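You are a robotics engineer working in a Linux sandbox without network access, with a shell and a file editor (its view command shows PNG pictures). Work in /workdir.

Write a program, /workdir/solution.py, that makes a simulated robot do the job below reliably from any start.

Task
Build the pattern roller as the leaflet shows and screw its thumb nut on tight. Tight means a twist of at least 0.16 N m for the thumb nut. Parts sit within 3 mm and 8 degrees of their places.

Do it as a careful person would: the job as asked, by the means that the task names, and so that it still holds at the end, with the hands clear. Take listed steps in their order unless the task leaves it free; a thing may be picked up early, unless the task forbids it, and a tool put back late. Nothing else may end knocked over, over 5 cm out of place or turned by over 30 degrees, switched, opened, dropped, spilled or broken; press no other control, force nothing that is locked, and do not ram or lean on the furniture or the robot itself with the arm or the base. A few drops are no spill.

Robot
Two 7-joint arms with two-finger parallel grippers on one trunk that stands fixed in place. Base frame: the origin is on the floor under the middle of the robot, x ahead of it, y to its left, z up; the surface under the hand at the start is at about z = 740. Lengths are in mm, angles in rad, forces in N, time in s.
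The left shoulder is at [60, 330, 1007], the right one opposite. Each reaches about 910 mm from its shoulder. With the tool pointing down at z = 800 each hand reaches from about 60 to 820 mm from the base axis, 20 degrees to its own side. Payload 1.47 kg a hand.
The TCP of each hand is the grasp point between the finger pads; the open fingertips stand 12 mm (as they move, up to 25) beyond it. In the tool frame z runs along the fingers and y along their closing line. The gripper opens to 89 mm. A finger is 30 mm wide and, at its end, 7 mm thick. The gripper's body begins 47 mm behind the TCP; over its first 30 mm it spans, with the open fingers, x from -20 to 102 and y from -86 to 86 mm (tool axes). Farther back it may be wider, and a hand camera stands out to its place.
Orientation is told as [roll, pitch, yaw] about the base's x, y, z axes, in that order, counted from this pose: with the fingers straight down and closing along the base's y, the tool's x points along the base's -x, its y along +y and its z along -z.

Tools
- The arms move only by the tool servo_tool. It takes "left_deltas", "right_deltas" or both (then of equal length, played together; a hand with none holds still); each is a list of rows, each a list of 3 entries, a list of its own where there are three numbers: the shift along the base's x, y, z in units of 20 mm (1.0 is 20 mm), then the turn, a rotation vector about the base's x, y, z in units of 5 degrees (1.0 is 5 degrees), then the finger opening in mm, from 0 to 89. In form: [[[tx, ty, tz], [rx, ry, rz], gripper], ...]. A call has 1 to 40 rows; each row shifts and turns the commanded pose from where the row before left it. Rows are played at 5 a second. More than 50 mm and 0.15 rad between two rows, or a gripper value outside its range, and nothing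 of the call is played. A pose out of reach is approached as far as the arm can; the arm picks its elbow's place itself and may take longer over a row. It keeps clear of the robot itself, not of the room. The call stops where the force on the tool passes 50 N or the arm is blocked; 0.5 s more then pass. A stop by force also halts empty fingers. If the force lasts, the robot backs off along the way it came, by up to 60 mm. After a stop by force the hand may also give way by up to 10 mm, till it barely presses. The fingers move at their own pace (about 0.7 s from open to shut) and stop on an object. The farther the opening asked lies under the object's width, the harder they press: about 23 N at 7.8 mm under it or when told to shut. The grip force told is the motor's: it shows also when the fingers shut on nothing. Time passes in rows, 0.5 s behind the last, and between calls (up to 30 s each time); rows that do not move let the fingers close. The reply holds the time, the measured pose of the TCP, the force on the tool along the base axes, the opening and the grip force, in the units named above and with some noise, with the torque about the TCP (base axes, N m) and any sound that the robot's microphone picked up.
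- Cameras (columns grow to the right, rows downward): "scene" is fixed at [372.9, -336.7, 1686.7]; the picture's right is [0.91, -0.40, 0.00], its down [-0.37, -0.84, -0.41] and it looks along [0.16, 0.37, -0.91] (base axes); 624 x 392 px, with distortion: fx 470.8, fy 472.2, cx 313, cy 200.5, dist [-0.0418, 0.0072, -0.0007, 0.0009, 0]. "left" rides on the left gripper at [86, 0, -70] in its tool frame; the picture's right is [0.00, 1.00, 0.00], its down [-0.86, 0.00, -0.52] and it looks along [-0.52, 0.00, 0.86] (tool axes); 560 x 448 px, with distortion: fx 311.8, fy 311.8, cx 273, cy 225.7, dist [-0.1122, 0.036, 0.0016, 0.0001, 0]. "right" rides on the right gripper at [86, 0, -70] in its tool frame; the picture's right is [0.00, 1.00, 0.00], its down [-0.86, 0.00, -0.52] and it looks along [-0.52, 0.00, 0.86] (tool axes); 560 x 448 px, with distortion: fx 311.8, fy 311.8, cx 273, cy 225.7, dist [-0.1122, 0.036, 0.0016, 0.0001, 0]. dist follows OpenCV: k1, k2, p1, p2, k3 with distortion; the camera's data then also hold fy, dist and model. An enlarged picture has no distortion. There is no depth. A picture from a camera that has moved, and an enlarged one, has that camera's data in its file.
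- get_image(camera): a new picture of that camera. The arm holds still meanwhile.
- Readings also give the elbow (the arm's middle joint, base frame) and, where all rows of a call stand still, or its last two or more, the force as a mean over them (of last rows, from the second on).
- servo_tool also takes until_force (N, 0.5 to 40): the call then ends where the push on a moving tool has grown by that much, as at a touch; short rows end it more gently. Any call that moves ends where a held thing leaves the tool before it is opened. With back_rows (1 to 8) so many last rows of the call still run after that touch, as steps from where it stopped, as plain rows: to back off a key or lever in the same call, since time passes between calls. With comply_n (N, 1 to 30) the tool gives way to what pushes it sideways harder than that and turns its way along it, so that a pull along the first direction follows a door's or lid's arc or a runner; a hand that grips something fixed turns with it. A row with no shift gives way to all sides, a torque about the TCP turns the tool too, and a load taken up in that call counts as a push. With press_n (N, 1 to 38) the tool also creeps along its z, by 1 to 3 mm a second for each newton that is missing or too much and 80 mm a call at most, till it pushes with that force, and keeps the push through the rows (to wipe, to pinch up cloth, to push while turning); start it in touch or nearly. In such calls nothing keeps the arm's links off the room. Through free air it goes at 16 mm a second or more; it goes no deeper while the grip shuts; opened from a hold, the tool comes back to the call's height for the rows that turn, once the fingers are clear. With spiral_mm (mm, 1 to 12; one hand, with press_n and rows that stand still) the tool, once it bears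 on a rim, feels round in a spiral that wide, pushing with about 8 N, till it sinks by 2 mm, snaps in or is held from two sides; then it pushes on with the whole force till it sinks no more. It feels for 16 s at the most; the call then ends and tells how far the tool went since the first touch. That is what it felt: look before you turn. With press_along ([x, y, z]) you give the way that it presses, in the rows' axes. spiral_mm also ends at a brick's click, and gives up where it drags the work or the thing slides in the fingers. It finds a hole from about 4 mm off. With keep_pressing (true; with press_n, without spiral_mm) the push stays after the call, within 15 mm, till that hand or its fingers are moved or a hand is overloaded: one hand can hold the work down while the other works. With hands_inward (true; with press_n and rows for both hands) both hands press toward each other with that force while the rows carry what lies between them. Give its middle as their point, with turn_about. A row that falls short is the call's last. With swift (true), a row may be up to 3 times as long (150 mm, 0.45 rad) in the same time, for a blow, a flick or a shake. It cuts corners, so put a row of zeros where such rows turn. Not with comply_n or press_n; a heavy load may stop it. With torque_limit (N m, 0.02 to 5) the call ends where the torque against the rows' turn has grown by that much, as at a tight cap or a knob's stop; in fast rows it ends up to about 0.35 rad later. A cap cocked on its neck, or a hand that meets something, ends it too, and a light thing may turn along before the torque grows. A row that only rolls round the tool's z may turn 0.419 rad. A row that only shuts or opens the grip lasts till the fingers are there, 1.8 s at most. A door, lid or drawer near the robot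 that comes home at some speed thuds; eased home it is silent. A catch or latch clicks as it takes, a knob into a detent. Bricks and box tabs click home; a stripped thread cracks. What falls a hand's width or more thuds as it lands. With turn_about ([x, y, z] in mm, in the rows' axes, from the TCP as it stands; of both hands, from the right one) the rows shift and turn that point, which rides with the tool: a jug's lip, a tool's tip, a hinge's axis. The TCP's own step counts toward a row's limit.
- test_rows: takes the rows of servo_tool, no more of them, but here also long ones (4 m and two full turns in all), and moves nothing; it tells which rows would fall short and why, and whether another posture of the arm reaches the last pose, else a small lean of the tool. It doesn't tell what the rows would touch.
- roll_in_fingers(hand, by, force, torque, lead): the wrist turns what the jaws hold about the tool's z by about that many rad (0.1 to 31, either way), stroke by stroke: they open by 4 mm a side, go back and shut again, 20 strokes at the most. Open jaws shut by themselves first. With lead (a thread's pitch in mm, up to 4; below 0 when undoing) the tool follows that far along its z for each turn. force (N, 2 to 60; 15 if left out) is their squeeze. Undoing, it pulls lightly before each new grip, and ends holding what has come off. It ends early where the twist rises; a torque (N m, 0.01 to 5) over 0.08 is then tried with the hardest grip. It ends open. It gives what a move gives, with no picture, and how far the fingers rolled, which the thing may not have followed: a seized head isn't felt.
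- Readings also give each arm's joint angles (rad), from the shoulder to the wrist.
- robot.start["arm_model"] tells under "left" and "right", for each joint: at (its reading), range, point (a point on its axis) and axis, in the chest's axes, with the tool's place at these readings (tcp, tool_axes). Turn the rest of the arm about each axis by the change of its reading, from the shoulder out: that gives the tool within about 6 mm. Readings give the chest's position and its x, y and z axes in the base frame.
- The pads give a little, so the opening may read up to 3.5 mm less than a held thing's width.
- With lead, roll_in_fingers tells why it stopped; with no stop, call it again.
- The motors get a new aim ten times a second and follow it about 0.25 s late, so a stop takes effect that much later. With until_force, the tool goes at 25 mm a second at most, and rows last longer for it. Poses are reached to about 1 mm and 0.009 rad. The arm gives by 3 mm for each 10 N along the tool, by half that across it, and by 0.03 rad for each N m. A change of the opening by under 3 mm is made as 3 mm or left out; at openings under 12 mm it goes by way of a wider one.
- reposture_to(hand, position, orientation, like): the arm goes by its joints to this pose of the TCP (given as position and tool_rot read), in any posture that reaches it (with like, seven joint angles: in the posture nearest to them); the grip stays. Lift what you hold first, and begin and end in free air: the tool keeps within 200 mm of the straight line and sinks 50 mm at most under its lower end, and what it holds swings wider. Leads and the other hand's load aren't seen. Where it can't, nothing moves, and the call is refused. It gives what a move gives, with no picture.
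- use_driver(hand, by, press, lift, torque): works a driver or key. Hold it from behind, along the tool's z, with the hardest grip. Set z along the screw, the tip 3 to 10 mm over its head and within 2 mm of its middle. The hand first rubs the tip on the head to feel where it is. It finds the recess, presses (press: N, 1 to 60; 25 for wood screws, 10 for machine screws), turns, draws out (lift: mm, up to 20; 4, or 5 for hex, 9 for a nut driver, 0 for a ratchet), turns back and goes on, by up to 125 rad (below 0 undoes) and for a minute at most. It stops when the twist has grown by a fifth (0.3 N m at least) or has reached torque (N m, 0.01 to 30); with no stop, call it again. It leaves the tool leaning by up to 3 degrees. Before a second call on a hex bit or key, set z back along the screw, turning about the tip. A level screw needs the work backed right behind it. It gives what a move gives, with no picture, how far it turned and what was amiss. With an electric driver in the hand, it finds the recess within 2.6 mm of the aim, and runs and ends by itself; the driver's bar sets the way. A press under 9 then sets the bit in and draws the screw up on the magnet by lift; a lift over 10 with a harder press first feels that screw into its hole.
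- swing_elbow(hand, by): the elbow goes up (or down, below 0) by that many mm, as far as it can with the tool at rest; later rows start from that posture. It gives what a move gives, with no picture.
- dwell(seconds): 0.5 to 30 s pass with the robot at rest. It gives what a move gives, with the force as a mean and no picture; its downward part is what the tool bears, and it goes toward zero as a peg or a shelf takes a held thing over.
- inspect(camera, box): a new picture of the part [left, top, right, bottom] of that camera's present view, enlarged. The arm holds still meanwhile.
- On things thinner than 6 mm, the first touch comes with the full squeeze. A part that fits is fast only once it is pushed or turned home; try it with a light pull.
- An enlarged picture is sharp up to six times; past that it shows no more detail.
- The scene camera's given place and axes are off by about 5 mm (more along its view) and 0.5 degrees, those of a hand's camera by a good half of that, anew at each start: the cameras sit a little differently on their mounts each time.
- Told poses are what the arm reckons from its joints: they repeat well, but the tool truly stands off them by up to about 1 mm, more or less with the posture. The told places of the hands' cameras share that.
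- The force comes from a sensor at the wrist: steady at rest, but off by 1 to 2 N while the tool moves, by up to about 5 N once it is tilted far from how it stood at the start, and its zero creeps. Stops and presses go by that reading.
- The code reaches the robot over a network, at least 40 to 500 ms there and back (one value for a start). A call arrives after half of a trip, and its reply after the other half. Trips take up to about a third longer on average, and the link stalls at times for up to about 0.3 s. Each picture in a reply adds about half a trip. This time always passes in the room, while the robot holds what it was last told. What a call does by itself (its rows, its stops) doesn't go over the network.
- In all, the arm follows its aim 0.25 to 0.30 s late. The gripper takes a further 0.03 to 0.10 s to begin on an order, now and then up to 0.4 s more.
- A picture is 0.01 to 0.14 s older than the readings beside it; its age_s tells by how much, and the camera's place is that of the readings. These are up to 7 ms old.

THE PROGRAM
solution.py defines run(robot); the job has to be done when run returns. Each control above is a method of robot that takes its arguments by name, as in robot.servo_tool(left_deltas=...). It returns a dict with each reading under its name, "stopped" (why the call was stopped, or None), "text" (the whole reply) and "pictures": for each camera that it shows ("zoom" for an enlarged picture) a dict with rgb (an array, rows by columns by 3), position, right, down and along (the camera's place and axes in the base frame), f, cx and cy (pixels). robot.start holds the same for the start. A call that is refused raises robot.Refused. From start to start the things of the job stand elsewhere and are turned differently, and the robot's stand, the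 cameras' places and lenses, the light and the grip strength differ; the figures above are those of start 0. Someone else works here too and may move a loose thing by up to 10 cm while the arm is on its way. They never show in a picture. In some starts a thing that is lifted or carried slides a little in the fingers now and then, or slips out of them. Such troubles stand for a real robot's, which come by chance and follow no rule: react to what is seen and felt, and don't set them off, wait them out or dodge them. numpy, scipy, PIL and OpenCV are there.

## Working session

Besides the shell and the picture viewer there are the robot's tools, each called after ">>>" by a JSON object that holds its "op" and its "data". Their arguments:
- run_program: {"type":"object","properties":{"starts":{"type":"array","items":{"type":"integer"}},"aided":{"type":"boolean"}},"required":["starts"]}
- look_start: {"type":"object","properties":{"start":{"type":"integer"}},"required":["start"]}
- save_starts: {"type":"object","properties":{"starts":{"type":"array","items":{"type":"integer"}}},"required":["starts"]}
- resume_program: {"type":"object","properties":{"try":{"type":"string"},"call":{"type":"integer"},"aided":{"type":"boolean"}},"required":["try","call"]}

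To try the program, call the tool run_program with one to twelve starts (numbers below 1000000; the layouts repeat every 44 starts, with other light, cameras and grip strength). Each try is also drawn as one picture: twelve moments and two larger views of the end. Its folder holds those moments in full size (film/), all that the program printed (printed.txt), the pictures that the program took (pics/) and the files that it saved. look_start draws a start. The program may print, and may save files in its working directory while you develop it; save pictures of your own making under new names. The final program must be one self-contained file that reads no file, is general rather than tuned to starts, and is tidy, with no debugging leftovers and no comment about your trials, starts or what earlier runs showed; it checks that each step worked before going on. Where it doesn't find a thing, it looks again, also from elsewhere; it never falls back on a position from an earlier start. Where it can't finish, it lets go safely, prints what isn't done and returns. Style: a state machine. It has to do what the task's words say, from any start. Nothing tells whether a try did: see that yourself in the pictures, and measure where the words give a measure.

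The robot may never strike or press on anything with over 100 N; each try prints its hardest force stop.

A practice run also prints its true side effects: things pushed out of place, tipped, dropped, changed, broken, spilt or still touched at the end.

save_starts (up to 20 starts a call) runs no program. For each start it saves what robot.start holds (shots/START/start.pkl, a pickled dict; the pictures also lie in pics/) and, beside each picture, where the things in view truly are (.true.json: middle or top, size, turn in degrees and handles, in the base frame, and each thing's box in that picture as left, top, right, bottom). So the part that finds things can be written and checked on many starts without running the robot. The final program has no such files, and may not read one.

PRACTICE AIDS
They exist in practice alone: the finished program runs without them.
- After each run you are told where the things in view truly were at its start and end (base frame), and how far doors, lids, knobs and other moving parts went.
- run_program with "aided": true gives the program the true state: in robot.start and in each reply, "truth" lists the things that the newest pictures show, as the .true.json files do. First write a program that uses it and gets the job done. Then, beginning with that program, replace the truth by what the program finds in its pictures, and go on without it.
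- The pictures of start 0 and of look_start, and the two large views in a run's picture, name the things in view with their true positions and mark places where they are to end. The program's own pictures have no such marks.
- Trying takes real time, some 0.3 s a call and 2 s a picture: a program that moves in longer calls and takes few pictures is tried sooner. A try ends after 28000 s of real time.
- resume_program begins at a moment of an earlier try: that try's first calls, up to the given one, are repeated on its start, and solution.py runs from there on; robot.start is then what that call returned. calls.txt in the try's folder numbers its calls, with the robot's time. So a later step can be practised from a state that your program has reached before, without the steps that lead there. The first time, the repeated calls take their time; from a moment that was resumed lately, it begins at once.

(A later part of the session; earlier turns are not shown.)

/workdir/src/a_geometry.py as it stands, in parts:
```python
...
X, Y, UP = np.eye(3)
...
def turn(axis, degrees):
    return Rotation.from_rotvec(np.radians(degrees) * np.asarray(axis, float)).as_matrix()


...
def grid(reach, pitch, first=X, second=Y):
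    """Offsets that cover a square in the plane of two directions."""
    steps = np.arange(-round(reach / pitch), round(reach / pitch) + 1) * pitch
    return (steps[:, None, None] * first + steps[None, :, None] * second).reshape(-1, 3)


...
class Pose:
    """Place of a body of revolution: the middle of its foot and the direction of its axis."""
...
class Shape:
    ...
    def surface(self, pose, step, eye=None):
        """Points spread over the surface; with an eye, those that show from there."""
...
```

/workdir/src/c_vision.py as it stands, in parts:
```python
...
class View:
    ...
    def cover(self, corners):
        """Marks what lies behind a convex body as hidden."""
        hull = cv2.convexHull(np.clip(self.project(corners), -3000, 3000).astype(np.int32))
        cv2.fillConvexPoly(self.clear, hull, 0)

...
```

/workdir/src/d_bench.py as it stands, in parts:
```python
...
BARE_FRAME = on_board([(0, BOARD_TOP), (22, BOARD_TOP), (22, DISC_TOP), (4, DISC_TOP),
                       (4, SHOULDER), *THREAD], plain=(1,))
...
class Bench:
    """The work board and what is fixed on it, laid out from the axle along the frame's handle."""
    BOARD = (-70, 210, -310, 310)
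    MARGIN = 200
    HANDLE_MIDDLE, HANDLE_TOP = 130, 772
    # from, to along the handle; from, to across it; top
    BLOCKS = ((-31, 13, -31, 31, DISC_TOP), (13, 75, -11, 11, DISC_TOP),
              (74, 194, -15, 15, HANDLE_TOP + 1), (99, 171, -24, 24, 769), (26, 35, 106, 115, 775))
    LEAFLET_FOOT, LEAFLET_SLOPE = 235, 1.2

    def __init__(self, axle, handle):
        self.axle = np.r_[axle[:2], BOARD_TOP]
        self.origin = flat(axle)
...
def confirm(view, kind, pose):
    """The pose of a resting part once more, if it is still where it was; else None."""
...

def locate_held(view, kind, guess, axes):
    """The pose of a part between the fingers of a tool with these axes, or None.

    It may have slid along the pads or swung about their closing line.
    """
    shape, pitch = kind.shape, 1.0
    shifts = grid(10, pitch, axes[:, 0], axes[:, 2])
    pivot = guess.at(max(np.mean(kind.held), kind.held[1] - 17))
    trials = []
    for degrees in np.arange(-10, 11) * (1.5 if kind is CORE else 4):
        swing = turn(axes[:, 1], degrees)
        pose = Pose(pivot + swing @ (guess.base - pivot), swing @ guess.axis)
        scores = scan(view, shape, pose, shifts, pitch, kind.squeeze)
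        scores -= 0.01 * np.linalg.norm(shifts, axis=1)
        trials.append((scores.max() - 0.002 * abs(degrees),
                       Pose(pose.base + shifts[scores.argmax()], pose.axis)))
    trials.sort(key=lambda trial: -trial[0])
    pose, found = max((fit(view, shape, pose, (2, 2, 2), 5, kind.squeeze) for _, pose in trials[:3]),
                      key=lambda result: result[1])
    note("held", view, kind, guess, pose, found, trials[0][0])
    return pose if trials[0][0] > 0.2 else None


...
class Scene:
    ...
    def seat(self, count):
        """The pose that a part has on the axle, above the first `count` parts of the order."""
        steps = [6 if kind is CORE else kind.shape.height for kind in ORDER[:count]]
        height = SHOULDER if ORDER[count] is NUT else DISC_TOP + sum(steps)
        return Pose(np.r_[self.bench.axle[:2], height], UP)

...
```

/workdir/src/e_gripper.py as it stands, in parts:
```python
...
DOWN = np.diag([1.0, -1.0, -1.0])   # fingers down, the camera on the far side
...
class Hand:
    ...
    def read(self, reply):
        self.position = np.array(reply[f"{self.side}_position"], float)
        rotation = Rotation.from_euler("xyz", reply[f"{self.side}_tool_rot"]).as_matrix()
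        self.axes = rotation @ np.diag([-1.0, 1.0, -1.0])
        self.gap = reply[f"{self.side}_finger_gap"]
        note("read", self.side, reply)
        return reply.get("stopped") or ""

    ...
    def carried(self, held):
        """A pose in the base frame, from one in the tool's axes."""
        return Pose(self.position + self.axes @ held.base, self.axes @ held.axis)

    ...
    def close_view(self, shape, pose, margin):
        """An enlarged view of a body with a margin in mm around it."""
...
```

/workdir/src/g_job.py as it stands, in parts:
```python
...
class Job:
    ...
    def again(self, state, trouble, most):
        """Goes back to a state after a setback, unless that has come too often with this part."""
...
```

```bash
cd /workdir && cat src/g_job.py; cat dev/build.py dev/drop.py dev/notes.py
```

```text
# ------------------------------------------------------------------------- the state machine

SURVEY_HEIGHT, LOOK_HEIGHT = 1060, 1010
SURVEY_STATIONS = ((480, 390), (690, 390), (690, 230), (480, 230), (480, 70), (690, 70))
SURVEY_SHIFTS = ((0, 0), (-70, 70), (40, -60), (-130, 130))
THREAD_START = 860.0   # the nut's foot when it meets the thread
THREAD_PITCH = 1.0
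TWIST = 0.22           # N m, with a margin over the 0.16 that is asked
PROBES = [np.zeros(3)] + [radius * turn(UP, degrees + 30 * ring) @ X
                          for ring, radius in enumerate((1.5, 2.7))
                          for degrees in (0, 180, 60, 240, 120, 300)]


class Job:
    """Each state is a method that does one step, checks it and returns the next state."""

    def __init__(self, robot):
        self.robot = robot
        self.hands = [Hand(robot, "left"), Hand(robot, "right")]
        self.hand = self.hands[0]
        self.scene = None
        self.part = None     # the part that is being worked on
        self.grasp = None
        self.held = None     # that part's pose in the tool's axes, while it is in the fingers
        self.tight = None    # whether the last screwing ended at the twist
        self.surveys = 0
        self.setbacks = Counter()
        self.trouble = None

    def run(self):
        state = self.start
        while state:
            note("state", state.__name__, self)
            try:
                state = state()
            except Slipped:
                self.held = None
                state = self.again(self.after_slip, "it slips out of the fingers", 5)
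            except (Blocked, self.robot.Refused):
                note("blocked")
                state = self.again(self.after_block, "the arm can't go its way", 3)

    def again(self, state, trouble, most):
        """Goes back to a state after a setback, unless that has come too often with this part."""
        self.setbacks[trouble] += 1
        note("again", trouble, self.setbacks[trouble])
        if self.setbacks[trouble] <= most and not self.trouble:
            return state
        first = not self.trouble
        self.trouble = self.trouble or trouble
        return self.give_up if first else self.report

    def use(self, hand):
        """Makes a hand the working one and clears the other out of its way."""
        if hand is not self.hand:
            self.hand.go_home()
        self.hand = hand
        return hand

    def measure_held(self):
        """Measures how the part sits in the fingers; tells whether it shows there."""
        hand, kind = self.hand, self.part.kind
        if not hand.holds(kind):
            raise Slipped
        guess = hand.carried(self.held)
        pose = locate_held(hand.close_view(kind.shape, guess, 9), kind, guess, hand.axes)
        if pose:
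            self.held = hand.relative(pose)
        return pose is not None

    def start(self):
        for hand in self.hands:
            hand.unwind()
        return self.survey

    def survey(self):
        """Looks over the whole bench with both hands, each time from other places."""
        shift_x, shift_y = SURVEY_SHIFTS[self.surveys % len(SURVEY_SHIFTS)]
        self.surveys += 1
        views = []
        for hand in self.hands:
            self.use(hand).opening = OPEN
            pictures = []
            for x, y in SURVEY_STATIONS:
                hand.move(camera_over((x + shift_x, (y + shift_y) * hand.outward), SURVEY_HEIGHT))
                pictures.append(hand.take_picture())
            if hand.eye_offset is None:
                hand.eye_offset = camera_offset(pictures)
                note("offset", hand.side, hand.eye_offset)
            views += map(hand.wide_view, pictures)
        if self.scene is None:
            bench = find_frame(views)
            if bench is None:
                return self.again(self.survey, "the frame wasn't found", 3)
            note("bench", bench.axle, bench.axes[0])
            self.scene = Scene(bench)
        self.scene.update(views, complete=True)
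        return self.choose

    def choose(self):
        """Takes the next part of the leaflet's order; of equal ones, the easiest."""
        kind = ORDER[len(self.scene.stacked)]
        self.part = min((part for part in self.scene.loose if part.kind is kind),
                        key=lambda part: (1, 0, 0, 0) if part.pose is None else (
                            0, part.failures, part.pose.tilt > 5, part.middle[0]))
        if self.part.pose is None:
            on_axle = self.setbacks["it wasn't found"] == 1
            return self.again(self.check if on_axle else self.survey, "it wasn't found", 4)
        return self.look

    def look(self):
        """Looks at the part and its neighbours from straight above."""
        part = self.part
        expected = part.middle
        hand = self.use(self.hands[0] if expected[1] > 0 else self.hands[1])
        hand.opening = OPEN
        aside = 30 * min(part.failures, 1) * turn(UP, 110 * part.failures) @ X
        hand.move(camera_over(expected + aside, LOOK_HEIGHT))
        self.scene.update([hand.wide_view(hand.take_picture())], complete=False)
        if np.linalg.norm(part.middle - expected) > 40:
            return self.again(self.look, "it keeps moving", 6)
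        view = hand.close_view(part.kind.shape, part.pose, 18)
        pose = locate(view, part.kind, self.scene.bench, part.pose)
        if pose:
            part.pose = pose
            return self.approach
        part.failures += 1
        if self.scene.was_missed(part):
            self.scene.mistaken.append(Part(part.kind, part.pose))
        part.pose = None
        return self.again(self.survey, "it wasn't where it seemed to be", 5)

    def approach(self):
        """Plans a grasp, goes close and makes sure that the part is still there."""
        part = self.part
        others = [hand for hand in self.hands if hand is not self.hand]
        grasp = self.grasp = plan_grasp(part, self.scene, [self.hand, *others])
        if grasp is None:
            part.failures += 1
            return self.again(self.choose, "there is no room to grasp it", 3)
        note("grasp", grasp, part)
        hand = self.use(grasp.hand)
        hand.opening = grasp.opening
        hand.move(grasp.entry(part.kind.width), grasp.before(45))
        pose = confirm(hand.close_view(part.kind.shape, part.pose, 10), part.kind, part.pose)
        if pose:
            before, part.pose = part.middle, pose
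            grasp.position = grasp.position + part.middle - before
        elif self.setbacks["it has moved"] % 2 == 0:
            hand.withdraw()
            return self.again(self.look, "it has moved", 6)
        return self.grip

    def grip(self):
        """Feels its way down to the part and shuts the fingers on it."""
        hand, grasp, part = self.hand, self.grasp, self.part
        hand.move(grasp.before(20), step=10)
        forward = grasp.axes[:, 2]
        touched = hand.feel(forward, [((grasp.position - hand.position) @ forward - 6, 3), (6, 1.5)])
        if (grasp.position - hand.position) @ forward < 2.5:
            if touched:
                hand.shift(-0.8 * forward)
            hand.set_opening(part.kind.width - 10)
            if hand.holds(part.kind):
                self.held = hand.relative(nearer_end_up(part, hand.axes))
                return self.lift
            hand.set_opening(grasp.opening)
        hand.withdraw()
        part.failures += 1
        return self.again(self.look, "the fingers miss it", 4)

    def lift(self):
        hand, kind = self.hand, self.part.kind
        hand.shift(25 * UP, step=12)
        size = np.linalg.norm(kind.shape.surface(self.held, 5), axis=1).max()
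        hand.withdraw(margin=size - tip_reach(hand.gap))
        if not hand.holds(kind):
            raise Slipped
        return self.set_down if skew(self.held) > MOST_SKEW else self.align

    def set_down(self):
        """Stands a part that is askew in the fingers on the ground, to grasp it anew."""
        if not self.put_on_ground():
            return self.again(self.set_down, "there is no room to set it down", 0)
        return self.again(self.look, "it can't be grasped straight", 4)

    def put_on_ground(self):
        hand, part = self.hand, self.part
        hand.move((np.r_[(2 * hand.position + hand.home)[:2] / 3, hand.position[2]], DOWN))
        self.measure_held()
        release = plan_release(hand, part, self.held, self.scene)
        if release is None:
            return False
        note("grasp", release, part)
        hand.move((np.r_[release.position[:2], hand.position[2]], release.axes),
                  (release.position + 20 * UP, release.axes))
        hand.feel(-UP, [(14, 3), (6.5, 1.2)], force=2.5)
        part.pose = hand.carried(self.held)
        axis = UP if part.pose.tilt < 45 else part.pose.axis
        part.pose = Pose(self.scene.bench.rest(part.kind.shape, part.middle, axis), axis)
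        hand.set_opening(release.opening)
        self.held = None
        hand.withdraw()
        return True

    def align(self):
        """Measures the held part and the axle's tip with one camera and brings them in line."""
        hand, bench = self.hand, self.scene.bench
        aside = self.part.kind.shape.radius + 16 + 10 * self.setbacks["it doesn't show"]
        hand.move(over_axle(hand, self.held, bench.axle, aside))
        if not self.measure_held():
            return self.again(self.align, "it doesn't show", 2)
        if skew(self.held) > MOST_SKEW + 5:
            return self.set_down
        if hand.carried(self.held).tilt > 8:
            return self.again(self.align, "it swings in the fingers", 5)
        in_core = bool(self.scene.stacked)
        view = hand.close_view(TIP_ALONE, Pose(bench.axle, UP), 16)
        axle = locate_tip(view, bench.axle, in_core)
        if axle is None:
            return self.again(self.align, "it doesn't show", 2)
        bench.axle = axle
        axes = shortest_turn(hand.carried(self.held).axis, UP) @ hand.axes
        hand.move(*[(np.r_[axle[:2], height] - axes @ self.held.base, axes)
                    for height in (CLEAR_HEIGHT, AXLE_TIP + 5)], step=15)
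        return self.thread

    def thread(self):
        """Lowers the part over the axle's tip; where it bears on a rim, tries a little aside."""
        hand, kind = self.hand, self.part.kind
        goal = THREAD_START if kind is NUT else SHOULDER - 5
        for probe in PROBES[:kind.probes]:
            hand.settle(self.held.base, self.scene.bench.axle + kind.play * probe, 0.7 * kind.play)
            hand.feel(-UP, [(hand.carried(self.held).base[2] - goal + 2, 1.5)])
            height = hand.carried(self.held).base[2]
            note("thread", kind.name, goal, hand.carried(self.held), self.scene.bench.axle)
            if height < goal + 2.4:
                return self.lower
            hand.shift(2.5 * UP)
        hand.shift((CLEAR_HEIGHT - height) * UP)
        return self.again(self.align, "it doesn't go on the axle", 5)

    def lower(self):
        """Leads the part down the axle as far as the gripper can, and lets go."""
        hand = self.hand
        if self.part.kind is not NUT:
            way = hand.carried(self.held).base[2] - lowest_foot(hand.axes, self.held, self.scene)
            hand.feel(-UP, [(way - 4, 5), (min(way, 4) + 1, 1.5)], force=7)
            note("thread", "low", lowest_foot(hand.axes, self.held, self.scene), hand.carried(self.held), self.scene.bench.axle)
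        hand.set_opening(OPEN)
        self.held = None
        return self.check

    def check(self):
        """Looks whether the part sits in its place on the axle."""
        hand, scene, kind = self.hand, self.scene, self.part.kind
        seat = scene.next_seat()
        axes = shortest_turn(hand.axes[:, 2], -UP) @ hand.axes
        above = np.r_[hand.position[:2], max(hand.position[2], CLEAR_HEIGHT + 25)]
        hand.opening = OPEN
        hand.move((above, hand.axes), (np.r_[seat.base[:2], above[2]] + 25 * axes[:, 0], axes))
        pose = locate_on_axle(hand.close_view(kind.shape, seat, 20), kind, seat)
        self.part.pose = pose
        if kind is NUT and pose and self.tight is None:
            return self.tighten
        if kind is NUT and pose and not (self.tight and pose.base[2] < seat.base[2] + 2.5):
            return self.again(self.tighten, "it doesn't get tight in its place", 2)
        if pose and pose.base[2] < seat.base[2] + 4.5:
            scene.loose.remove(self.part)
            scene.stacked.append(kind)
            scene.mistaken.clear()
            self.setbacks.clear()
            return self.choose if scene.loose else self.finish
        self.part.pose = None
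        trouble = "it isn't in its place on the axle"
        may_stick = kind.reversible and self.setbacks[trouble] % 3 < 2
        return self.again(self.press_down if may_stick else self.survey, trouble, 8)

    def press_down(self):
        """Frees a ring that has caught on the core, with a fingertip on either side of the core."""
        hand, seat = self.hand, self.scene.next_seat()
        axes = turn(UP, 90 * (self.setbacks["it isn't in its place on the axle"] % 3 - 1)
                    * -hand.outward) @ DOWN
        hand.opening = CORE.width + 6
        hand.move((np.r_[seat.base[:2], hand.position[2]], axes))
        lowest = max(seat.at(self.part.kind.shape.height)[2] + tip_reach(hand.opening),
                     AXLE_TIP + BODY_BOXES[0, 4] + 4)
        hand.feel(-UP, [(hand.position[2] - lowest, 2.5)], force=8)
        hand.set_opening(OPEN)
        return self.check

    def tighten(self):
        """Takes the nut with the tool on its axis and screws it down until the twist is there."""
        hand = self.hand
        tips = self.part.pose.base[2] + NUT.held[0] - 1
        position = np.r_[self.part.pose.base[:2], tips + tip_reach(NUT.width)]
        axes = shortest_turn(hand.axes[:, 2], -UP) @ hand.axes
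        hand.opening = NUT.width + 14
        hand.move((np.r_[position[:2], hand.position[2]], axes), (position, axes), step=15)
        hand.settle(np.zeros(3), position, 0.5)
        self.tight = any(hand.screw(25, TWIST, THREAD_PITCH) for _ in range(3))
        return self.check

    def after_slip(self):
        """A part that slips over the axle may have gone on it; any other has to be looked for."""
        if np.linalg.norm(flat(self.hand.position - self.scene.bench.axle)) < 25:
            self.hand.set_opening(OPEN)
            return self.check
        self.hand.withdraw()
        self.part.pose = None
        return self.survey

    def after_block(self):
        self.hand.shift(max(CLEAR_HEIGHT + 100 - self.hand.position[2], 0) * UP, step=15)
        if self.held:
            return self.set_down
        self.hand.unwind()
        return self.survey

    def give_up(self):
        """Sets down what is still in the fingers."""
        if self.held:
            self.hand.shift(max(CLEAR_HEIGHT + 100 - self.hand.position[2], 0) * UP, step=15)
            self.put_on_ground()
        return self.finish

    def finish(self):
        self.hand.withdraw()
        self.hand.unwind()
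        return self.report

    def report(self):
        if self.trouble:
            left = ORDER[len(self.scene.stacked) if self.scene else 0:]
            print(f"Stopped at the {left[0].name if left else 'end'}: {self.trouble}.")
            print("Not done:", ", ".join(kind.name for kind in left) or "clearing the hands")
        else:
            print(f"The roller is built and its nut is tightened to {TWIST} N m.")


def run(robot):
    Job(robot).run()
import sys,glob,re
src=''.join(open(f).read().rstrip('\n')+'\n\n\n' for f in sorted(glob.glob('/workdir/src/[a-y]_*.py')))
src=re.sub(r'\n{4,}','\n\n\n',src).rstrip('\n')+'\n'
if sys.argv[1]=='final':
    src=re.sub(r'^ *note\(.*\n','',src,flags=re.M); assert 'note(' not in src
else:
    src+=f"DEV_SKIP_TIGHTEN={sys.argv[1] in ('short','drop')}\n"+open('/workdir/dev/notes.py').read()
    if sys.argv[1]=='drop': src+=f"DEV_SEED={sys.argv[2]}\nDEV_DROPS={sys.argv[3]}\n"+open('/workdir/dev/drop.py').read()
compile(src,'solution.py','exec'); open('/workdir/solution.py','w').write(src); print(len(src.split('\n')),'lines')

# ---- development: let parts fall on the way, to practise the recovery
_align = Job.align; _dropped = Counter(); _rng = {}
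def _truth(job):
    seen = {}
    for cam in ("scene",):
        r = job.robot.get_image(camera=cam)
        for t in r.get("truth", []):
            if any(w in t["name"] for w in job.part.kind.name.split()[-1:] if w != "ring") or job.part.kind.name.split()[0] in t["name"]:
                _log("TRUTH", t["name"], t.get("centre"), "tilt", t.get("tilt"), "yaw", t.get("yaw"))
def align(self):
    hand, n = self.hand, len(self.scene.stacked)
    rng = _rng.setdefault(0, np.random.default_rng(int(abs(self.scene.bench.axle[1] * 1000)) + DEV_SEED))
    if _dropped[n] < DEV_DROPS.get(self.part.kind.name, DEV_DROPS["other"]):
        _dropped[n] += 1
        rows = hand.rows([over_axle(hand, self.held, self.scene.bench.axle, self.part.kind.shape.radius + 16)], 40) + [hand.row()]
        k = int(rng.integers(0, len(rows) + 1))
        if k == len(rows):
            hand.play(rows); rows = hand.rows([over_axle(hand, self.held, self.scene.bench.axle, 0)], 15) + [hand.row()]; k = int(rng.integers(0, len(rows)))
        rows = rows[:k] + [[a, b, c + 16] for a, b, c in rows[k:k + 2]]
        _log("DROP at row", k); hand.opening += 16
        hand.play(rows + [hand.row()] * 2)
        self.setbacks.clear(); _S["want"] = True
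        raise Slipped
    return _align(self)
Job.align = align
_choose = Job.choose
def choose(self):
    if _S.pop("want", None): _truth(self)
    return _choose(self)
Job.choose = choose

# ---- development logging
import pickle as _pickle, traceback as _traceback, time as _time
np.set_printoptions(precision=2, suppress=True, linewidth=220)
_LOG = open("log.txt", "w"); _S = dict(t=0, pic=0, n=0, cpu=_time.process_time(), truth=None)
def _fmt(a):
    if isinstance(a, Pose): return f"P{a.base}^{a.axis[:2]*57.3}t{a.tilt:.0f}"
    if isinstance(a, Kind): return a.name
    if isinstance(a, (float, np.floating)): return f"{a:.2f}"
    return str(a)
def _log(*a): print(f"{_S['t']:6.1f}", *map(_fmt, a), file=_LOG, flush=True)
def note(tag, *a):
    if tag == "read":
        h, r = a; _S["t"] = r["t"]
        extra = [l for l in r.get("text", "").split("\n") if l and not l.startswith(("t:", "left_", "right_", "chest")) and "joints allow" not in l]
        _log("    ", h[0], r[h + "_position"], r[h + "_tool_rot"], "F", r[h + "_wrist_force"], "Tz", r[h + "_ft_torque"][2], "gap", r[h + "_finger_gap"], r[h + "_finger_force"], "j7", r[h + "_joint angles"][6], *[e.replace('the force on the tool changed by as much as was asked','TOUCH').split('; the commanded')[0][:150] for e in extra])
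    elif tag == "picture":
        _S["pic"] += 1; _S["key"] = int(np.asarray(a[1]["rgb"], np.int64).sum())
        _pickle.dump((a[0], {k: v for k, v in a[1].items() if k != "rgb"}, _S["key"]), open(f"p{_S['pic']:03d}.pk", "wb"))
    elif tag == "state":
        job = a[1]; _log("STATE", a[0], job.part.kind.name if job.part else "", f"cpu {_time.process_time() - _S['cpu']:.0f}")
        if a[0] == "tighten" and DEV_SKIP_TIGHTEN: raise SystemExit
    elif tag == "blocked": _log("BLOCKED", _traceback.format_exc()[-700:])
    elif tag == "again": _log("AGAIN", *a); print(f"{_S['t']:.0f}", a[0], end="; ")
    elif tag == "grasp":
        g, part = a; _log("grasp", g.hand.side, g.position, "heading", heading(g.axes), "lean", angle(g.axes[:, 2], -UP), "skew", angle(part.pose.axis, -g.axes[:, 2]), "open", g.opening, "stretch", g.hand.stretch(g.position, g.axes))
    elif a and isinstance(a[0], View):
        v, kind, guess, pose = a[:4]; shape = kind.shape if kind else TIP_ALONE
        im = v.rgb.astype(np.uint8)[..., ::-1].copy()
        for p in v.project(shape.outline(pose, v.eye, 1.5)[0]): cv2.circle(im, tuple(int(c) for c in np.round(np.clip(p, -9999, 9999) * 4)), 4, (0, 255, 0), -1, cv2.LINE_AA, 2)
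        cv2.imwrite(f"o{_S['pic']:03d}_{tag}.jpg", im)
        _pickle.dump(dict(key=_S["key"], eye=v.eye, axes=v.axes, focal=v.focal, centre=v.centre, kind=kind and kind.name, guess=(guess.base, guess.axis), pose=(pose.base, pose.axis)), open(f"o{_S['pic']:03d}_{tag}.pk", "wb"))
        _log(tag, _S["pic"], kind, pose, "d", pose.base - guess.base, *a[4:])
    else: _log(tag, *a)
_run = run
def run(robot):
    try: _run(robot)
    except SystemExit: print("skipped tightening")
```

```bash
cd /workdir && sed -n 305,345p src/d_bench.py; ls runs | tail -30; cat dev/sum.py; cat dev/t14.py
```

```text
class Scene:
    """Where the loose parts lie and which parts are on the axle."""

    def __init__(self, bench):
        self.bench = bench
        self.loose = [Part(kind) for kind in ORDER]
        self.stacked = []
        self.misses = []
        self.mistaken = []

    def seat(self, count):
        """The pose that a part has on the axle, above the first `count` parts of the order."""
        steps = [6 if kind is CORE else kind.shape.height for kind in ORDER[:count]]
        height = SHOULDER if ORDER[count] is NUT else DISC_TOP + sum(steps)
        return Pose(np.r_[self.bench.axle[:2], height], UP)

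    def next_seat(self):
        return self.seat(len(self.stacked))

    def stack_points(self):
        bodies = [(BARE_FRAME, Pose(self.bench.axle, UP))]
        bodies += [(kind.shape, self.seat(count)) for count, kind in enumerate(self.stacked)]
        return np.concatenate([shape.surface(pose, 4) for shape, pose in bodies])

    def obstacles(self, but):
        """Points on everything that stands on the board or the table, but for one part."""
        parts = [part.kind.shape.surface(part.pose, 4) for part in self.loose
                 if part is not but and part.pose is not None]
        return np.concatenate([self.bench.fixtures(), self.stack_points(), *parts])

    def was_missed(self, part):
        """Notes that a close look didn't show the part; tells whether one had failed there before."""
        before = any(miss.kind is part.kind and miss.overlaps(part.middle, 0) for miss in self.misses)
        self.misses.append(Part(part.kind, part.pose))
        return before

    def update(self, views, complete):
        """Finds the parts that aren't where they were. Views that aren't `complete` can't
        tell that a part is gone, so it then keeps its place unless it shows elsewhere."""
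009_start26
009_start28
009_start30
009_start33
009_start37
009_start4
009_start5
009_start7
009_start9
010_start4
011_start0
011_start2
011_start5
011_start9
012_start0
012_start1
012_start2
012_start5
012_start9
013_start26
013_start3
013_start30
013_start48
014_start3
015_start10
015_start33
015_start37
015_start41
015_start43
015_start7
import sys,re,glob
# per-run summary of scores
for run in sys.argv[1:]:
    print('==',run); cur=''
    L=open(run+'/log.txt').read().split('\n'); out=[]
    for l in L:
        w=l.split()
        if len(w)<2: continue
        if w[1]=='STATE':
            if w[2]=='look': out.append('\n  '+w[0]+' '+w[3][:5])
            if w[2] in('survey','set_down','press_down','after_slip','after_block','tighten','give_up'): out.append(w[2].upper())
        elif w[1] in('locate','confirm','held','tip','seat'):
            m=re.search(r't(\d+) d \[(.*?)\] (\S+) (.*)',l); d=[float(v) for v in m.group(2).split()]
            rest=m.group(4).split()
            if w[1]=='locate': out.append(f"L{w[2]}:{m.group(3)[1:]}"+(f" t{m.group(1)}" if m.group(1)!='0' else ''))
            elif w[1]=='confirm': out.append(f"C:{m.group(3)[1:]}/{rest[0][1:]}")
            elif w[1]=='held': out.append(f"H{w[2]}:{m.group(3)[1:]}/{rest[0][1:]}({d[0]:.1f},{d[2]:.1f},t{m.group(1)})")
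            elif w[1]=='tip': out.append(f"T:{rest[0][1:]}")
            else: out.append(f"S{w[2]}:{m.group(3)[1:]}/{rest[0][1:]}({d[2]:.1f})")
        elif w[1]=='grasp':
            m=re.search(r'heading (\S+) lean (\S+) skew (\S+) open (\S+)',l); out.append(f"G{w[2][0]}({float(m.group(1)):.0f},{float(m.group(2)):.0f},{float(m.group(3)):.0f})")
        elif w[1]=='thread':
            m=re.search(r' (\S+) P\[(.*?)\]',l); out.append(f"th{float(m.group(2).split()[2])-float(m.group(1)):+.1f}")
        elif w[1]=='TRUTH': out.append('{'+l.split('[')[1].replace('.0','').replace(',','').split('yaw')[0]+'}')
        elif w[1]=='AGAIN': out.append('!!'+' '.join(w[2:]))
        elif re.search(r'sound|thud|crack|click|left the tool|rolled',l): out.append('<'+l.split('j7')[-1][6:150]+'>')
    print(' '.join(out))
import sys; sys.path.insert(0,'dev')
from t6 import *
rng=np.random.default_rng(int(sys.argv[2])); mode=sys.argv[1]; N=int(sys.argv[3]); res=Counter(); T=[]
def free(sc,p):
    pts=p.kind.shape.surface(p.pose,2); ob=sc.obstacles(but=p); ob=ob[np.linalg.norm(flat(ob-p.middle),axis=1)<90]
    if (pts[:,2]<sc.bench.ground(pts)-.3).any(): return False
    if not len(ob): return True
    from scipy.spatial import cKDTree
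    d,i=cKDTree(pts[:,:2]).query(ob[:,:2]); low=ob[:,2]<pts[:,2].max()+0
    return not (d[low]<1.5).any() and not sc.bench.on_fixture(p.middle)
for it in range(N):
    s=int(rng.integers(44)); sc=true_scene(s); n={'core':0,'nut':9,'flip':9,'rim':9}.get(mode,int(rng.integers(1,9)))
    sc.stacked=list(ORDER[:n]); sc.loose=sc.loose[n:]; p=sc.loose[0]; k=p.kind; src=p.middle
    while True:
        u=rng.random()**(2 if mode in('ring','nut') else 1); m=sc.bench.axle+u*(src-sc.bench.axle)+rng.normal(size=3)*(35 if mode in('ring','nut') else 60)*np.array([1,1,0])
        ax={'core':turn(UP,rng.random()*360)@turn(Y,95.3)@UP,'flip':-UP,'rim':turn(UP,rng.random()*360)@X}.get(mode,UP)
        p.pose=Pose(sc.bench.rest(k.shape,m,ax),ax)
        if free(sc,p): break
    steps=[]; loc0=sc.bench.local(p.middle).round()
    for step in range(4):
        t0=time.time(); g=plan_grasp(p,sc,[L,R] if p.middle[1]>0 else [R,L]); T.append(time.time()-t0)
        if g is None: steps.append('NONE'); break
        pose=nearer_end_up(p,g.axes); held=Pose((pose.base-g.position)@g.axes,pose.axis@g.axes)
        if skew(held)<=MOST_SKEW: steps.append('ok'); break
        g.hand.position=g.position+150*UP; r=plan_release(g.hand,p,held,sc)
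        if r is None: steps.append('NOREL'); break
        a=r.axes@held.axis; steps.append(f's{skew(held):.0f}>t{angle(a,UP):.0f}'); fall=(r.position+r.axes@held.base+k.shape.lowest(a))[2]-sc.bench.ground(r.position+r.axes@held.base)
        if fall>4: steps[-1]+=f'(fall {fall:.0f})'
        a=UP if a[2]>.7 else (unit(flat(a)) if k is NUT else a)
        p.pose=Pose(sc.bench.rest(k.shape,r.position+r.axes@held.at(k.shape.height/2),a),a)
    res[' '.join(steps)]+=1
    if steps[-1]!='ok': print('  fail',s,k.name,n,loc0,ax,steps,flush=True)
print(mode,dict(res),f'cpu {np.mean(T):.1f} max {np.max(T):.1f}')
```

```bash
cd /workdir && python - <<'E'
import re
def sub(f,a,b):
    s=open(f).read(); assert s.count(a)==1,(f,a,s.count(a)); open(f,'w').write(s.replace(a,b))
D='src/d_bench.py'; G='src/g_job.py'
sub(D,'''    def stack_points(self):
        bodies = [(BARE_FRAME, Pose(self.bench.axle, UP))]
        bodies += [(kind.shape, self.seat(count)) for count, kind in enumerate(self.stacked)]
        return np.concatenate([shape.surface(pose, 4) for shape, pose in bodies])
''','''    def stacked_bodies(self):
        return [kind.shape.surface(self.seat(count), 4) for count, kind in enumerate(self.stacked)]

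    def stack_points(self):
        frame = BARE_FRAME.surface(Pose(self.bench.axle, UP), 4)
        return np.concatenate([frame, *self.stacked_bodies()])

    def without_stack(self, view):
        """The view with the rings on the axle marked as hiding what is behind them."""
        for body in self.stacked_bodies()[1:]:
            view.cover(body)
        return view
''')
sub(G,'''        pose = confirm(hand.close_view(part.kind.shape, part.pose, 10), part.kind, part.pose)
''','''        view = self.scene.without_stack(hand.close_view(part.kind.shape, part.pose, 10))
        pose = confirm(view, part.kind, part.pose)
''')
sub(G,'''        trouble = "it isn't in its place on the axle"
        may_stick = kind.reversible and self.setbacks[trouble] % 3 < 2
        return self.again(self.press_down if may_stick else self.survey, trouble, 8)
''','''        may_stick = kind.reversible and (pose or self.setbacks["it wasn't found"])
        if may_stick and self.setbacks["it sticks on the core"] < 2:
            return self.again(self.press_down, "it sticks on the core", 2)
        return self.again(self.survey, "it isn't in its place on the axle", 6)
''')
sub(G,'''        axes = turn(UP, 90 * (self.setbacks["it isn't in its place on the axle"] % 3 - 1)
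                    * -hand.outward) @ DOWN
''','''        axes = turn(UP, -90 * hand.outward * (self.setbacks["it sticks on the core"] - 1)) @ DOWN
''')
sub(D,'''def locate_held(view, kind, guess, axes):
    """The pose of a part between the fingers of a tool with these axes, or None.

    It may have slid along the pads or swung about their closing line.
    """
    shape, pitch = kind.shape, 1.0
    shifts = grid(10, pitch, axes[:, 0], axes[:, 2])
''','''def locate_held(view, kind, guess, axes, reach):
    """The pose of a part between the fingers of a tool with these axes, or None.

    It may have slid along the pads, within reach of the guess, or swung about their closing line.
    """
    shape, pitch = kind.shape, 1.0
    shifts = grid(reach, pitch, axes[:, 0], axes[:, 2])
''')
sub(D,'''        scores -= 0.01 * np.linalg.norm(shifts, axis=1)
''','''        scores -= 0.1 * np.linalg.norm(shifts, axis=1) / reach
''')
sub(G,'''        guess = hand.carried(self.held)
        pose = locate_held(hand.close_view(kind.shape, guess, 9), kind, guess, hand.axes)
''','''        guess, reach = hand.carried(self.held), 10 + 7 * self.setbacks["it doesn't show"]
        view = hand.close_view(kind.shape, guess, reach - 1)
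        pose = locate_held(view, kind, guess, hand.axes, reach)
''')
sub(D,"    MARGIN = 200\n","    MARGIN = 240\n")
sub(G,"SURVEY_SHIFTS = ((0, 0), (-70, 70), (40, -60), (-130, 130))","SURVEY_SHIFTS = ((0, 0), (-70, 70), (-140, -20), (-110, 150), (40, -60))")
E
grep -h "left the tool" runs/0{09,11,12,13}_*/log.txt | wc -l; ls -d runs/0{09,11,12,13}_* | wc -l; for d in runs/0{09,11,12,13}_*; do echo $d $(grep -c "left the tool" $d/log.txt) $(grep -c "STATE lift" $d/log.txt) $(grep AGAIN $d/log.txt | cut -c14-32 | tr '\n' ';'); done; cat dev/t4.py | head -40; grep -h "bench" runs/01[1-5]*/log.txt | head -30
```

```text
3
25
runs/009_start1
runs/009_start15
runs/009_start2
runs/009_start26
runs/009_start28
runs/009_start30
runs/009_start33
runs/009_start37
runs/009_start4
runs/009_start5
runs/009_start7
runs/009_start9
runs/011_start0 0 2 it doesn't go on th;it doesn't go on th;it doesn't go on th;it doesn't go on th;it doesn't go on th;it doesn't go on th;
runs/011_start2 0 2 it doesn't go on th;it doesn't go on th;it doesn't go on th;it doesn't go on th;it doesn't go on th;it doesn't go on th;
runs/011_start5 0 2 it doesn't go on th;it doesn't go on th;it doesn't go on th;it doesn't go on th;it doesn't go on th;it doesn't go on th;
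runs/011_start9 0 2 it isn't on the axl;it wasn't found 1;there is no room to;there is no room to;there is no room to;there is no room to;
runs/012_start0 0 10 it doesn't get tigh;
runs/012_start1 0 11 it can't be grasped;it doesn't go on th;it doesn't get tigh;
runs/012_start2 0 10 it has moved 1;it keeps moving 1;it doesn't go on th;it doesn't go on th;it isn't in its pla;there is no room to;there is no room to;it wasn't where it ;it wasn't found 1;it wasn't found 2;it wasn't found 3;there is no room to;there is no room to;
runs/012_start5 0 10 it doesn't get tigh;
runs/012_start9 0 10 it doesn't get tigh;
runs/013_start26 0 10 the fingers miss it;it keeps moving 1;
runs/013_start3 1 11 the fingers miss it;it keeps moving 1;it slips out of the;
runs/013_start30 0 11 it can't be grasped;
runs/013_start48 2 12 it slips out of the;it slips out of the;
import sys; sys.path.insert(0,'dev')
from lib import *
ims=[];lab=[]
for st in (1,2,5,7,9,15,26,28,30,33):
    T=ld(f'runs/009_start{st}/truth.pk'); V,off=survey_views(st); b=find_frame(V); t0=time.time(); sc=Scene(b); sc.update(V,True)
    print(st,f'{time.time()-t0:.0f}s',check(sc,T))
    o=[]
    for f in sorted(glob.glob(f'runs/009_start{st}/*look*.pkl')):
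        d=ld(f); k=kind_of(f); v=hand_view(d['pic'],off[d['hand']]); t=min(T,key=lambda t:np.linalg.norm(t['centre']-d['P']))
        part=min([p for p in sc.loose if p.pose is not None],key=lambda p:np.linalg.norm(p.middle-d['P']))
        locate(v,k,b,part.pose); _,_,_,_,p,q,c=NOTES[-1]; m=p.at(k.shape.height/2)
        o.append(f"{k.name[:3]} {q:.2f} {np.linalg.norm((m-t['centre'])[:2]):.1f} t{p.tilt:.0f}/{t['tilt']}")
        if t['tilt']>80: ims.append(overlay(v,[(k.shape,p)])); lab.append(st)
    print('      ',' | '.join(o))
mont(ims,4,'view/m1.png',.7,lab)
  39.9 bench [536.74   2.01 749.  ] [1.   0.01 0.  ]
  38.4 bench [535.39  50.22 749.  ] [ 1. -0.  0.]
  33.6 bench [586.52  50.65 749.  ] [1. 0. 0.]
  38.1 bench [584.66  50.5  749.  ] [1. 0. 0.]
  39.9 bench [536.54   1.87 749.  ] [1.   0.01 0.  ]
  40.9 bench [584.01 -49.78 749.  ] [ 1. -0.  0.]
  37.7 bench [535.68  50.16 749.  ] [ 1. -0.  0.]
  33.6 bench [586.13  50.52 749.  ] [1. 0. 0.]
  37.9 bench [584.91  50.66 749.  ] [1. 0. 0.]
  37.4 bench [535.52   1.14 749.  ] [ 1. -0.  0.]
  33.7 bench [583.84  -0.67 749.  ] [1. 0. 0.]
  38.4 bench [535.33 -49.27 749.  ] [1. 0. 0.]
  35.4 bench [585.79  50.08 749.  ] [ 1. -0.  0.]
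  36.9 bench [ 535.44 -100.01  749.  ] [1. 0. 0.]
  43.4 bench [584.19   1.03 749.  ] [1. 0. 0.]
  36.2 bench [535.63   0.87 749.  ] [1. 0. 0.]
  49.4 bench [584.51  51.57 749.  ] [1. 0. 0.]
  42.9 bench [585.73  50.7  749.  ] [1. 0. 0.]
  35.7 bench [535.8    2.24 749.  ] [1. 0. 0.]grep: runs/009_*/log.txt: No such file or directory
grep: runs/009_start1/log.txt: No such file or directory
grep: runs/009_start1/log.txt: No such file or directory
grep: runs/009_start1/log.txt: No such file or directory
grep: runs/009_start15/log.txt: No such file or directory
grep: runs/009_start15/log.txt: No such file or directory
grep: runs/009_start15/log.txt: No such file or directory
grep: runs/009_start2/log.txt: No such file or directory
grep: runs/009_start2/log.txt: No such file or directory
grep: runs/009_start2/log.txt: No such file or directory
grep: runs/009_start26/log.txt: No such file or directory
grep: runs/009_start26/log.txt: No such file or directory
grep: runs/009_start26/log.txt: No such file or directory
grep: runs/009_start28/log.txt: No such file or directory
grep: runs/009_start28/log.txt: No such file or directory
grep: runs/009_start28/log.txt: No such file or directory
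grep: runs/009_start30/log.txt: No such file or directory
grep: runs/009_start30/log.txt: No such file or directory
grep: runs/009_start30/log.txt: No such file or directory
grep: runs/009_start33/log.txt: No such file or directory
grep: runs/009_start33/log.txt: No such file or directory
grep: runs/009_start33/log.txt: No such file or directory
grep: runs/009_start37/log.txt: No such file or directory
grep: runs/009_start37/log.txt: No such file or directory
grep: runs/009_start37/log.txt: No such file or directory
grep: runs/009_start4/log.txt: No such file or directory
grep: runs/009_start4/log.txt: No such file or directory
grep: runs/009_start4/log.txt: No such file or directory
grep: runs/009_start5/log.txt: No such file or directory
grep: runs/009_start5/log.txt: No such file or directory
grep: runs/009_start5/log.txt: No such file or directory
grep: runs/009_start7/log.txt: No such file or directory
grep: runs/009_start7/log.txt: No such file or directory
grep: runs/009_start7/log.txt: No such file or directory
grep: runs/009_start9/log.txt: No such file or directory
grep: runs/009_start9/log.txt: No such file or directory
grep: runs/009_start9/log.txt: No such file or directory
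```

```bash
cd /workdir && cat dev/lib.py | head -60; timeout 550 python dev/t4.py 2>&1 | tail -24
```

```text
import sys,glob,pickle,time,json,os
exec(''.join(open(f).read() for f in sorted(glob.glob('/workdir/src/[a-y]_*.py'))),globals())
sys.path.insert(0,'/workdir/dev'); from mont import mont
np.set_printoptions(precision=2,suppress=True,linewidth=190)
ld=lambda f: pickle.load(open(f,'rb'))
def kind_of(name):
    for k,n in ((CORE,'core'),(BLUE,'blue'),(BLACK,'black'),(ORANGE,'orange'),(PINK,'pink'),(SPACER,'spacer'),(COLLAR,'collar'),(NUT,'nut')):
        if n in name: return k
def overlay(v,items,k=1):
    im=cv2.resize(v.rgb.astype(np.uint8)[...,::-1].copy(),None,fx=k,fy=k,interpolation=cv2.INTER_CUBIC)
    for shape,pose in items:
        for p in (v.project(shape.outline(pose,v.eye,1.5)[0])+.5)*k-.5: cv2.circle(im,tuple(int(a) for a in np.round(np.clip(p,-9999,9999)*4)),4,(0,255,0),-1,cv2.LINE_AA,2)
    return im
def hand_view(pic,offset,gap=89):
    R=np.array([pic['right'],pic['down'],pic['along']]).T@CAMERA_AXES
    v=View(pic,R@offset)
    if 'dist' in pic:
        tcp=np.array(pic['position'])-R@CAMERA_AT
        for x0,x1,y0,y1,z in finger_boxes(gap,gap)[:3]:
            for s in(1,-1): v.cover(tcp+np.array(list(product((x0-1,x1+1),(s*(y0-1),s*(y1+1)),(z+1,z-25))))@R.T)
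    return v
def survey_views(st):
    D=[ld(f) for f in sorted(glob.glob(f'/workdir/runs/009_start{st}/*survey.pkl'))]
    off={h:camera_offset([d['pic'] for d in D if d['hand']==h]) for h in('left','right')}
    return [hand_view(d['pic'],off[d['hand']]) for d in D],off
NOTES=[]
def note(*a): NOTES.append(a)
def check(sc,T):
    o=[]
    for p in sc.loose:
        if p.pose is None: o.append(p.kind.name+' NONE'); continue
        c=[t for t in T if kind_of(t['name']) is p.kind]
        if not c: o.append(p.kind.name+' notruth'); continue
        t=min(c,key=lambda t:np.linalg.norm(t['centre']-p.middle)); d=np.linalg.norm((t['centre']-p.middle)[:2]); s=[n[3] for n in NOTES if n[0]=='found' and n[2] is p.pose]
        o.append(f"{p.kind.name[:3]} {s[-1] if s else 0:.2f} {d:.0f}"+(f" t{p.pose.tilt:.0f}/{t['tilt']}" if t['tilt'] or p.pose.tilt else '')+(' BAD' if d>7 else ''))
    return ' | '.join(o)
_keys={}
def load_view(f):
    d=ld(f); run=os.path.dirname(f)
    if run not in _keys: _keys[run]={int(cv2.imread(p).astype(np.int64).sum()):p for p in glob.glob(run+'/pics/*.png')}
    rgb=cv2.imread(_keys[run][d['key']])[...,::-1]
    v=View(dict(rgb=rgb,position=d['eye'],right=d['axes'][0],down=d['axes'][1],along=d['axes'][2],f=d['focal'][0],fy=d['focal'][1],cx=d['centre'][0],cy=d['centre'][1]))
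    return v,(kind_of(d['kind']) if d['kind'] else None),Pose(*d['guess']),Pose(*d['pose'])
1 87s cor 0.87 1 t95/95 | blu 0.84 3 | spa 0.88 2 | bla 0.65 2 | spa 0.88 1 | ora 0.86 2 | spa 0.83 2 | pin 0.90 2 | end 0.90 1 | thu 0.85 1
       cor 0.84 1.6 t95/95 | cor 0.84 1.8 t95/95 | bla 0.81 1.6 t0/0 | end 0.87 2.0 t0/0 | thu 0.83 1.8 t0/0
2 17s cor 0.78 4 | blu 0.84 3 | spa 0.87 2 | bla 0.72 3 | spa 0.87 3 | ora 0.87 3 | spa 0.81 2 | pin 0.89 1 | end 0.94 1 | thu 0.76 3 t20/18
       bla 0.76 1.9 t0/0 | end 0.83 1.5 t0/0 | thu 0.79 2.1 t19/18 | thu 0.86 2.5 t18/18 | cor 0.83 3.4 t0/0 | cor 0.82 3.4 t0/0
5 20s cor 0.78 2 | blu 0.87 1 | spa 0.87 2 | bla 0.72 1 | spa 0.83 2 | ora 0.81 1 | spa 0.80 1 t20/24 | pin 0.86 1 | end 0.91 0 | thu 0.87 2
       bla 0.78 0.3 t0/0 | spa 0.87 0.4 t24/24 | spa 0.87 0.3 t22/24 | end 0.84 0.3 t0/0 | thu 0.82 0.3 t0/0 | cor 0.86 1.6 t0/0 | cor 0.75 1.8 t0/0
7 22s cor 0.81 3 | blu 0.81 3 | spa 0.88 1 | bla 0.68 1 | spa 0.86 3 | ora 0.75 3 | spa 0.85 3 | pin 0.91 2 | end 0.94 1 | thu 0.82 0 t20/19
       cor 0.97 1.6 t0/0 | cor 0.87 1.9 t0/0 | bla 0.84 1.5 t0/0 | end 0.86 1.6 t0/0 | thu 0.83 1.4 t19/19 | thu 0.84 1.6 t18/19
9 6s cor 0.79 2 | blu 0.87 2 | spa 0.89 2 | bla 0.72 1 | spa 0.88 2 | ora 0.84 1 | spa 0.87 2 | pin 0.87 1 | end 0.89 0 | thu 0.84 2
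       bla 0.83 0.7 t0/0 | end 0.88 0.6 t0/0 | thu 0.80 0.9 t0/0 | cor 0.89 1.1 t0/0 | cor 0.79 1.1 t0/0
15 16s cor 0.75 1 | blu 0.85 2 | spa 0.86 0 | bla 0.64 2 | spa 0.81 2 | ora 0.85 1 | spa 0.76 2 t35/32 | pin 0.85 3 | end 0.91 3 | thu 0.85 2
       bla 0.83 1.6 t0/0 | end 0.88 1.9 t0/0 | cor 0.88 1.0 t0/0 | cor 0.84 0.6 t0/0 | spa 0.85 0.1 t32/32 | spa 0.85 0.4 t32/32 | thu 0.81 0.8 t0/0
26 17s cor 0.75 3 | blu 0.85 2 | spa 0.88 1 | bla 0.68 2 | spa 0.84 3 | ora 0.80 3 | spa 0.84 2 | pin 0.88 3 | end 0.92 2 | thu 0.61 2 t52/51
       cor 0.96 0.8 t0/0 | cor 0.88 1.0 t0/0 | bla 0.83 1.0 t0/0 | end 0.87 1.0 t0/0 | thu 0.76 2.0 t51/51 | thu 0.72 1.7 t51/51
28 13s cor 0.77 2 | blu 0.85 2 | spa 0.86 1 | bla 0.70 3 | spa 0.82 2 | ora 0.85 3 | spa 0.43 3 t35/35 | pin 0.86 1 | end 0.93 2 | thu 0.84 4
       bla 0.81 1.7 t0/0 | end 0.87 1.8 t0/0 | thu 0.82 1.6 t0/0 | cor 0.84 0.8 t0/0 | cor 0.83 0.3 t0/0 | spa 0.75 1.4 t35/35 | spa 0.71 1.1 t35/35
30 20s cor 0.79 2 | blu 0.87 1 | spa 0.90 1 | bla 0.69 3 | spa 0.87 1 | ora 0.85 2 | spa 0.82 4 | pin 0.89 2 | end 0.89 2 | thu 0.44 0 t90/90
       cor 0.94 1.5 t0/0 | cor 0.88 1.6 t0/0 | bla 0.84 1.3 t0/0 | end 0.84 1.3 t0/0 | thu 0.76 1.1 t90/90 | thu 0.71 1.3 t90/90
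33 21s cor 0.80 2 | blu 0.82 1 | spa 0.83 1 | bla 0.72 2 | spa 0.74 4 t0/27 | ora 0.82 2 | spa 0.67 1 t35/32 | pin 0.89 3 | end 0.92 2 | thu 0.82 2
       spa 0.81 1.8 t27/27 | spa 0.82 1.9 t21/27 | bla 0.72 1.6 t0/0 | end 0.82 1.7 t0/0 | thu 0.82 1.6 t0/0 | cor 0.89 0.5 t0/0 | cor 0.76 0.4 t0/0 | spa 0.77 0.5 t32/32 | spa 0.80 0.6 t32/32
```

```bash
cd /workdir && python dev/build.py drop 2 '{"other":0,"thumb nut":4,"core":2}'
```

```text
1668 lines
```

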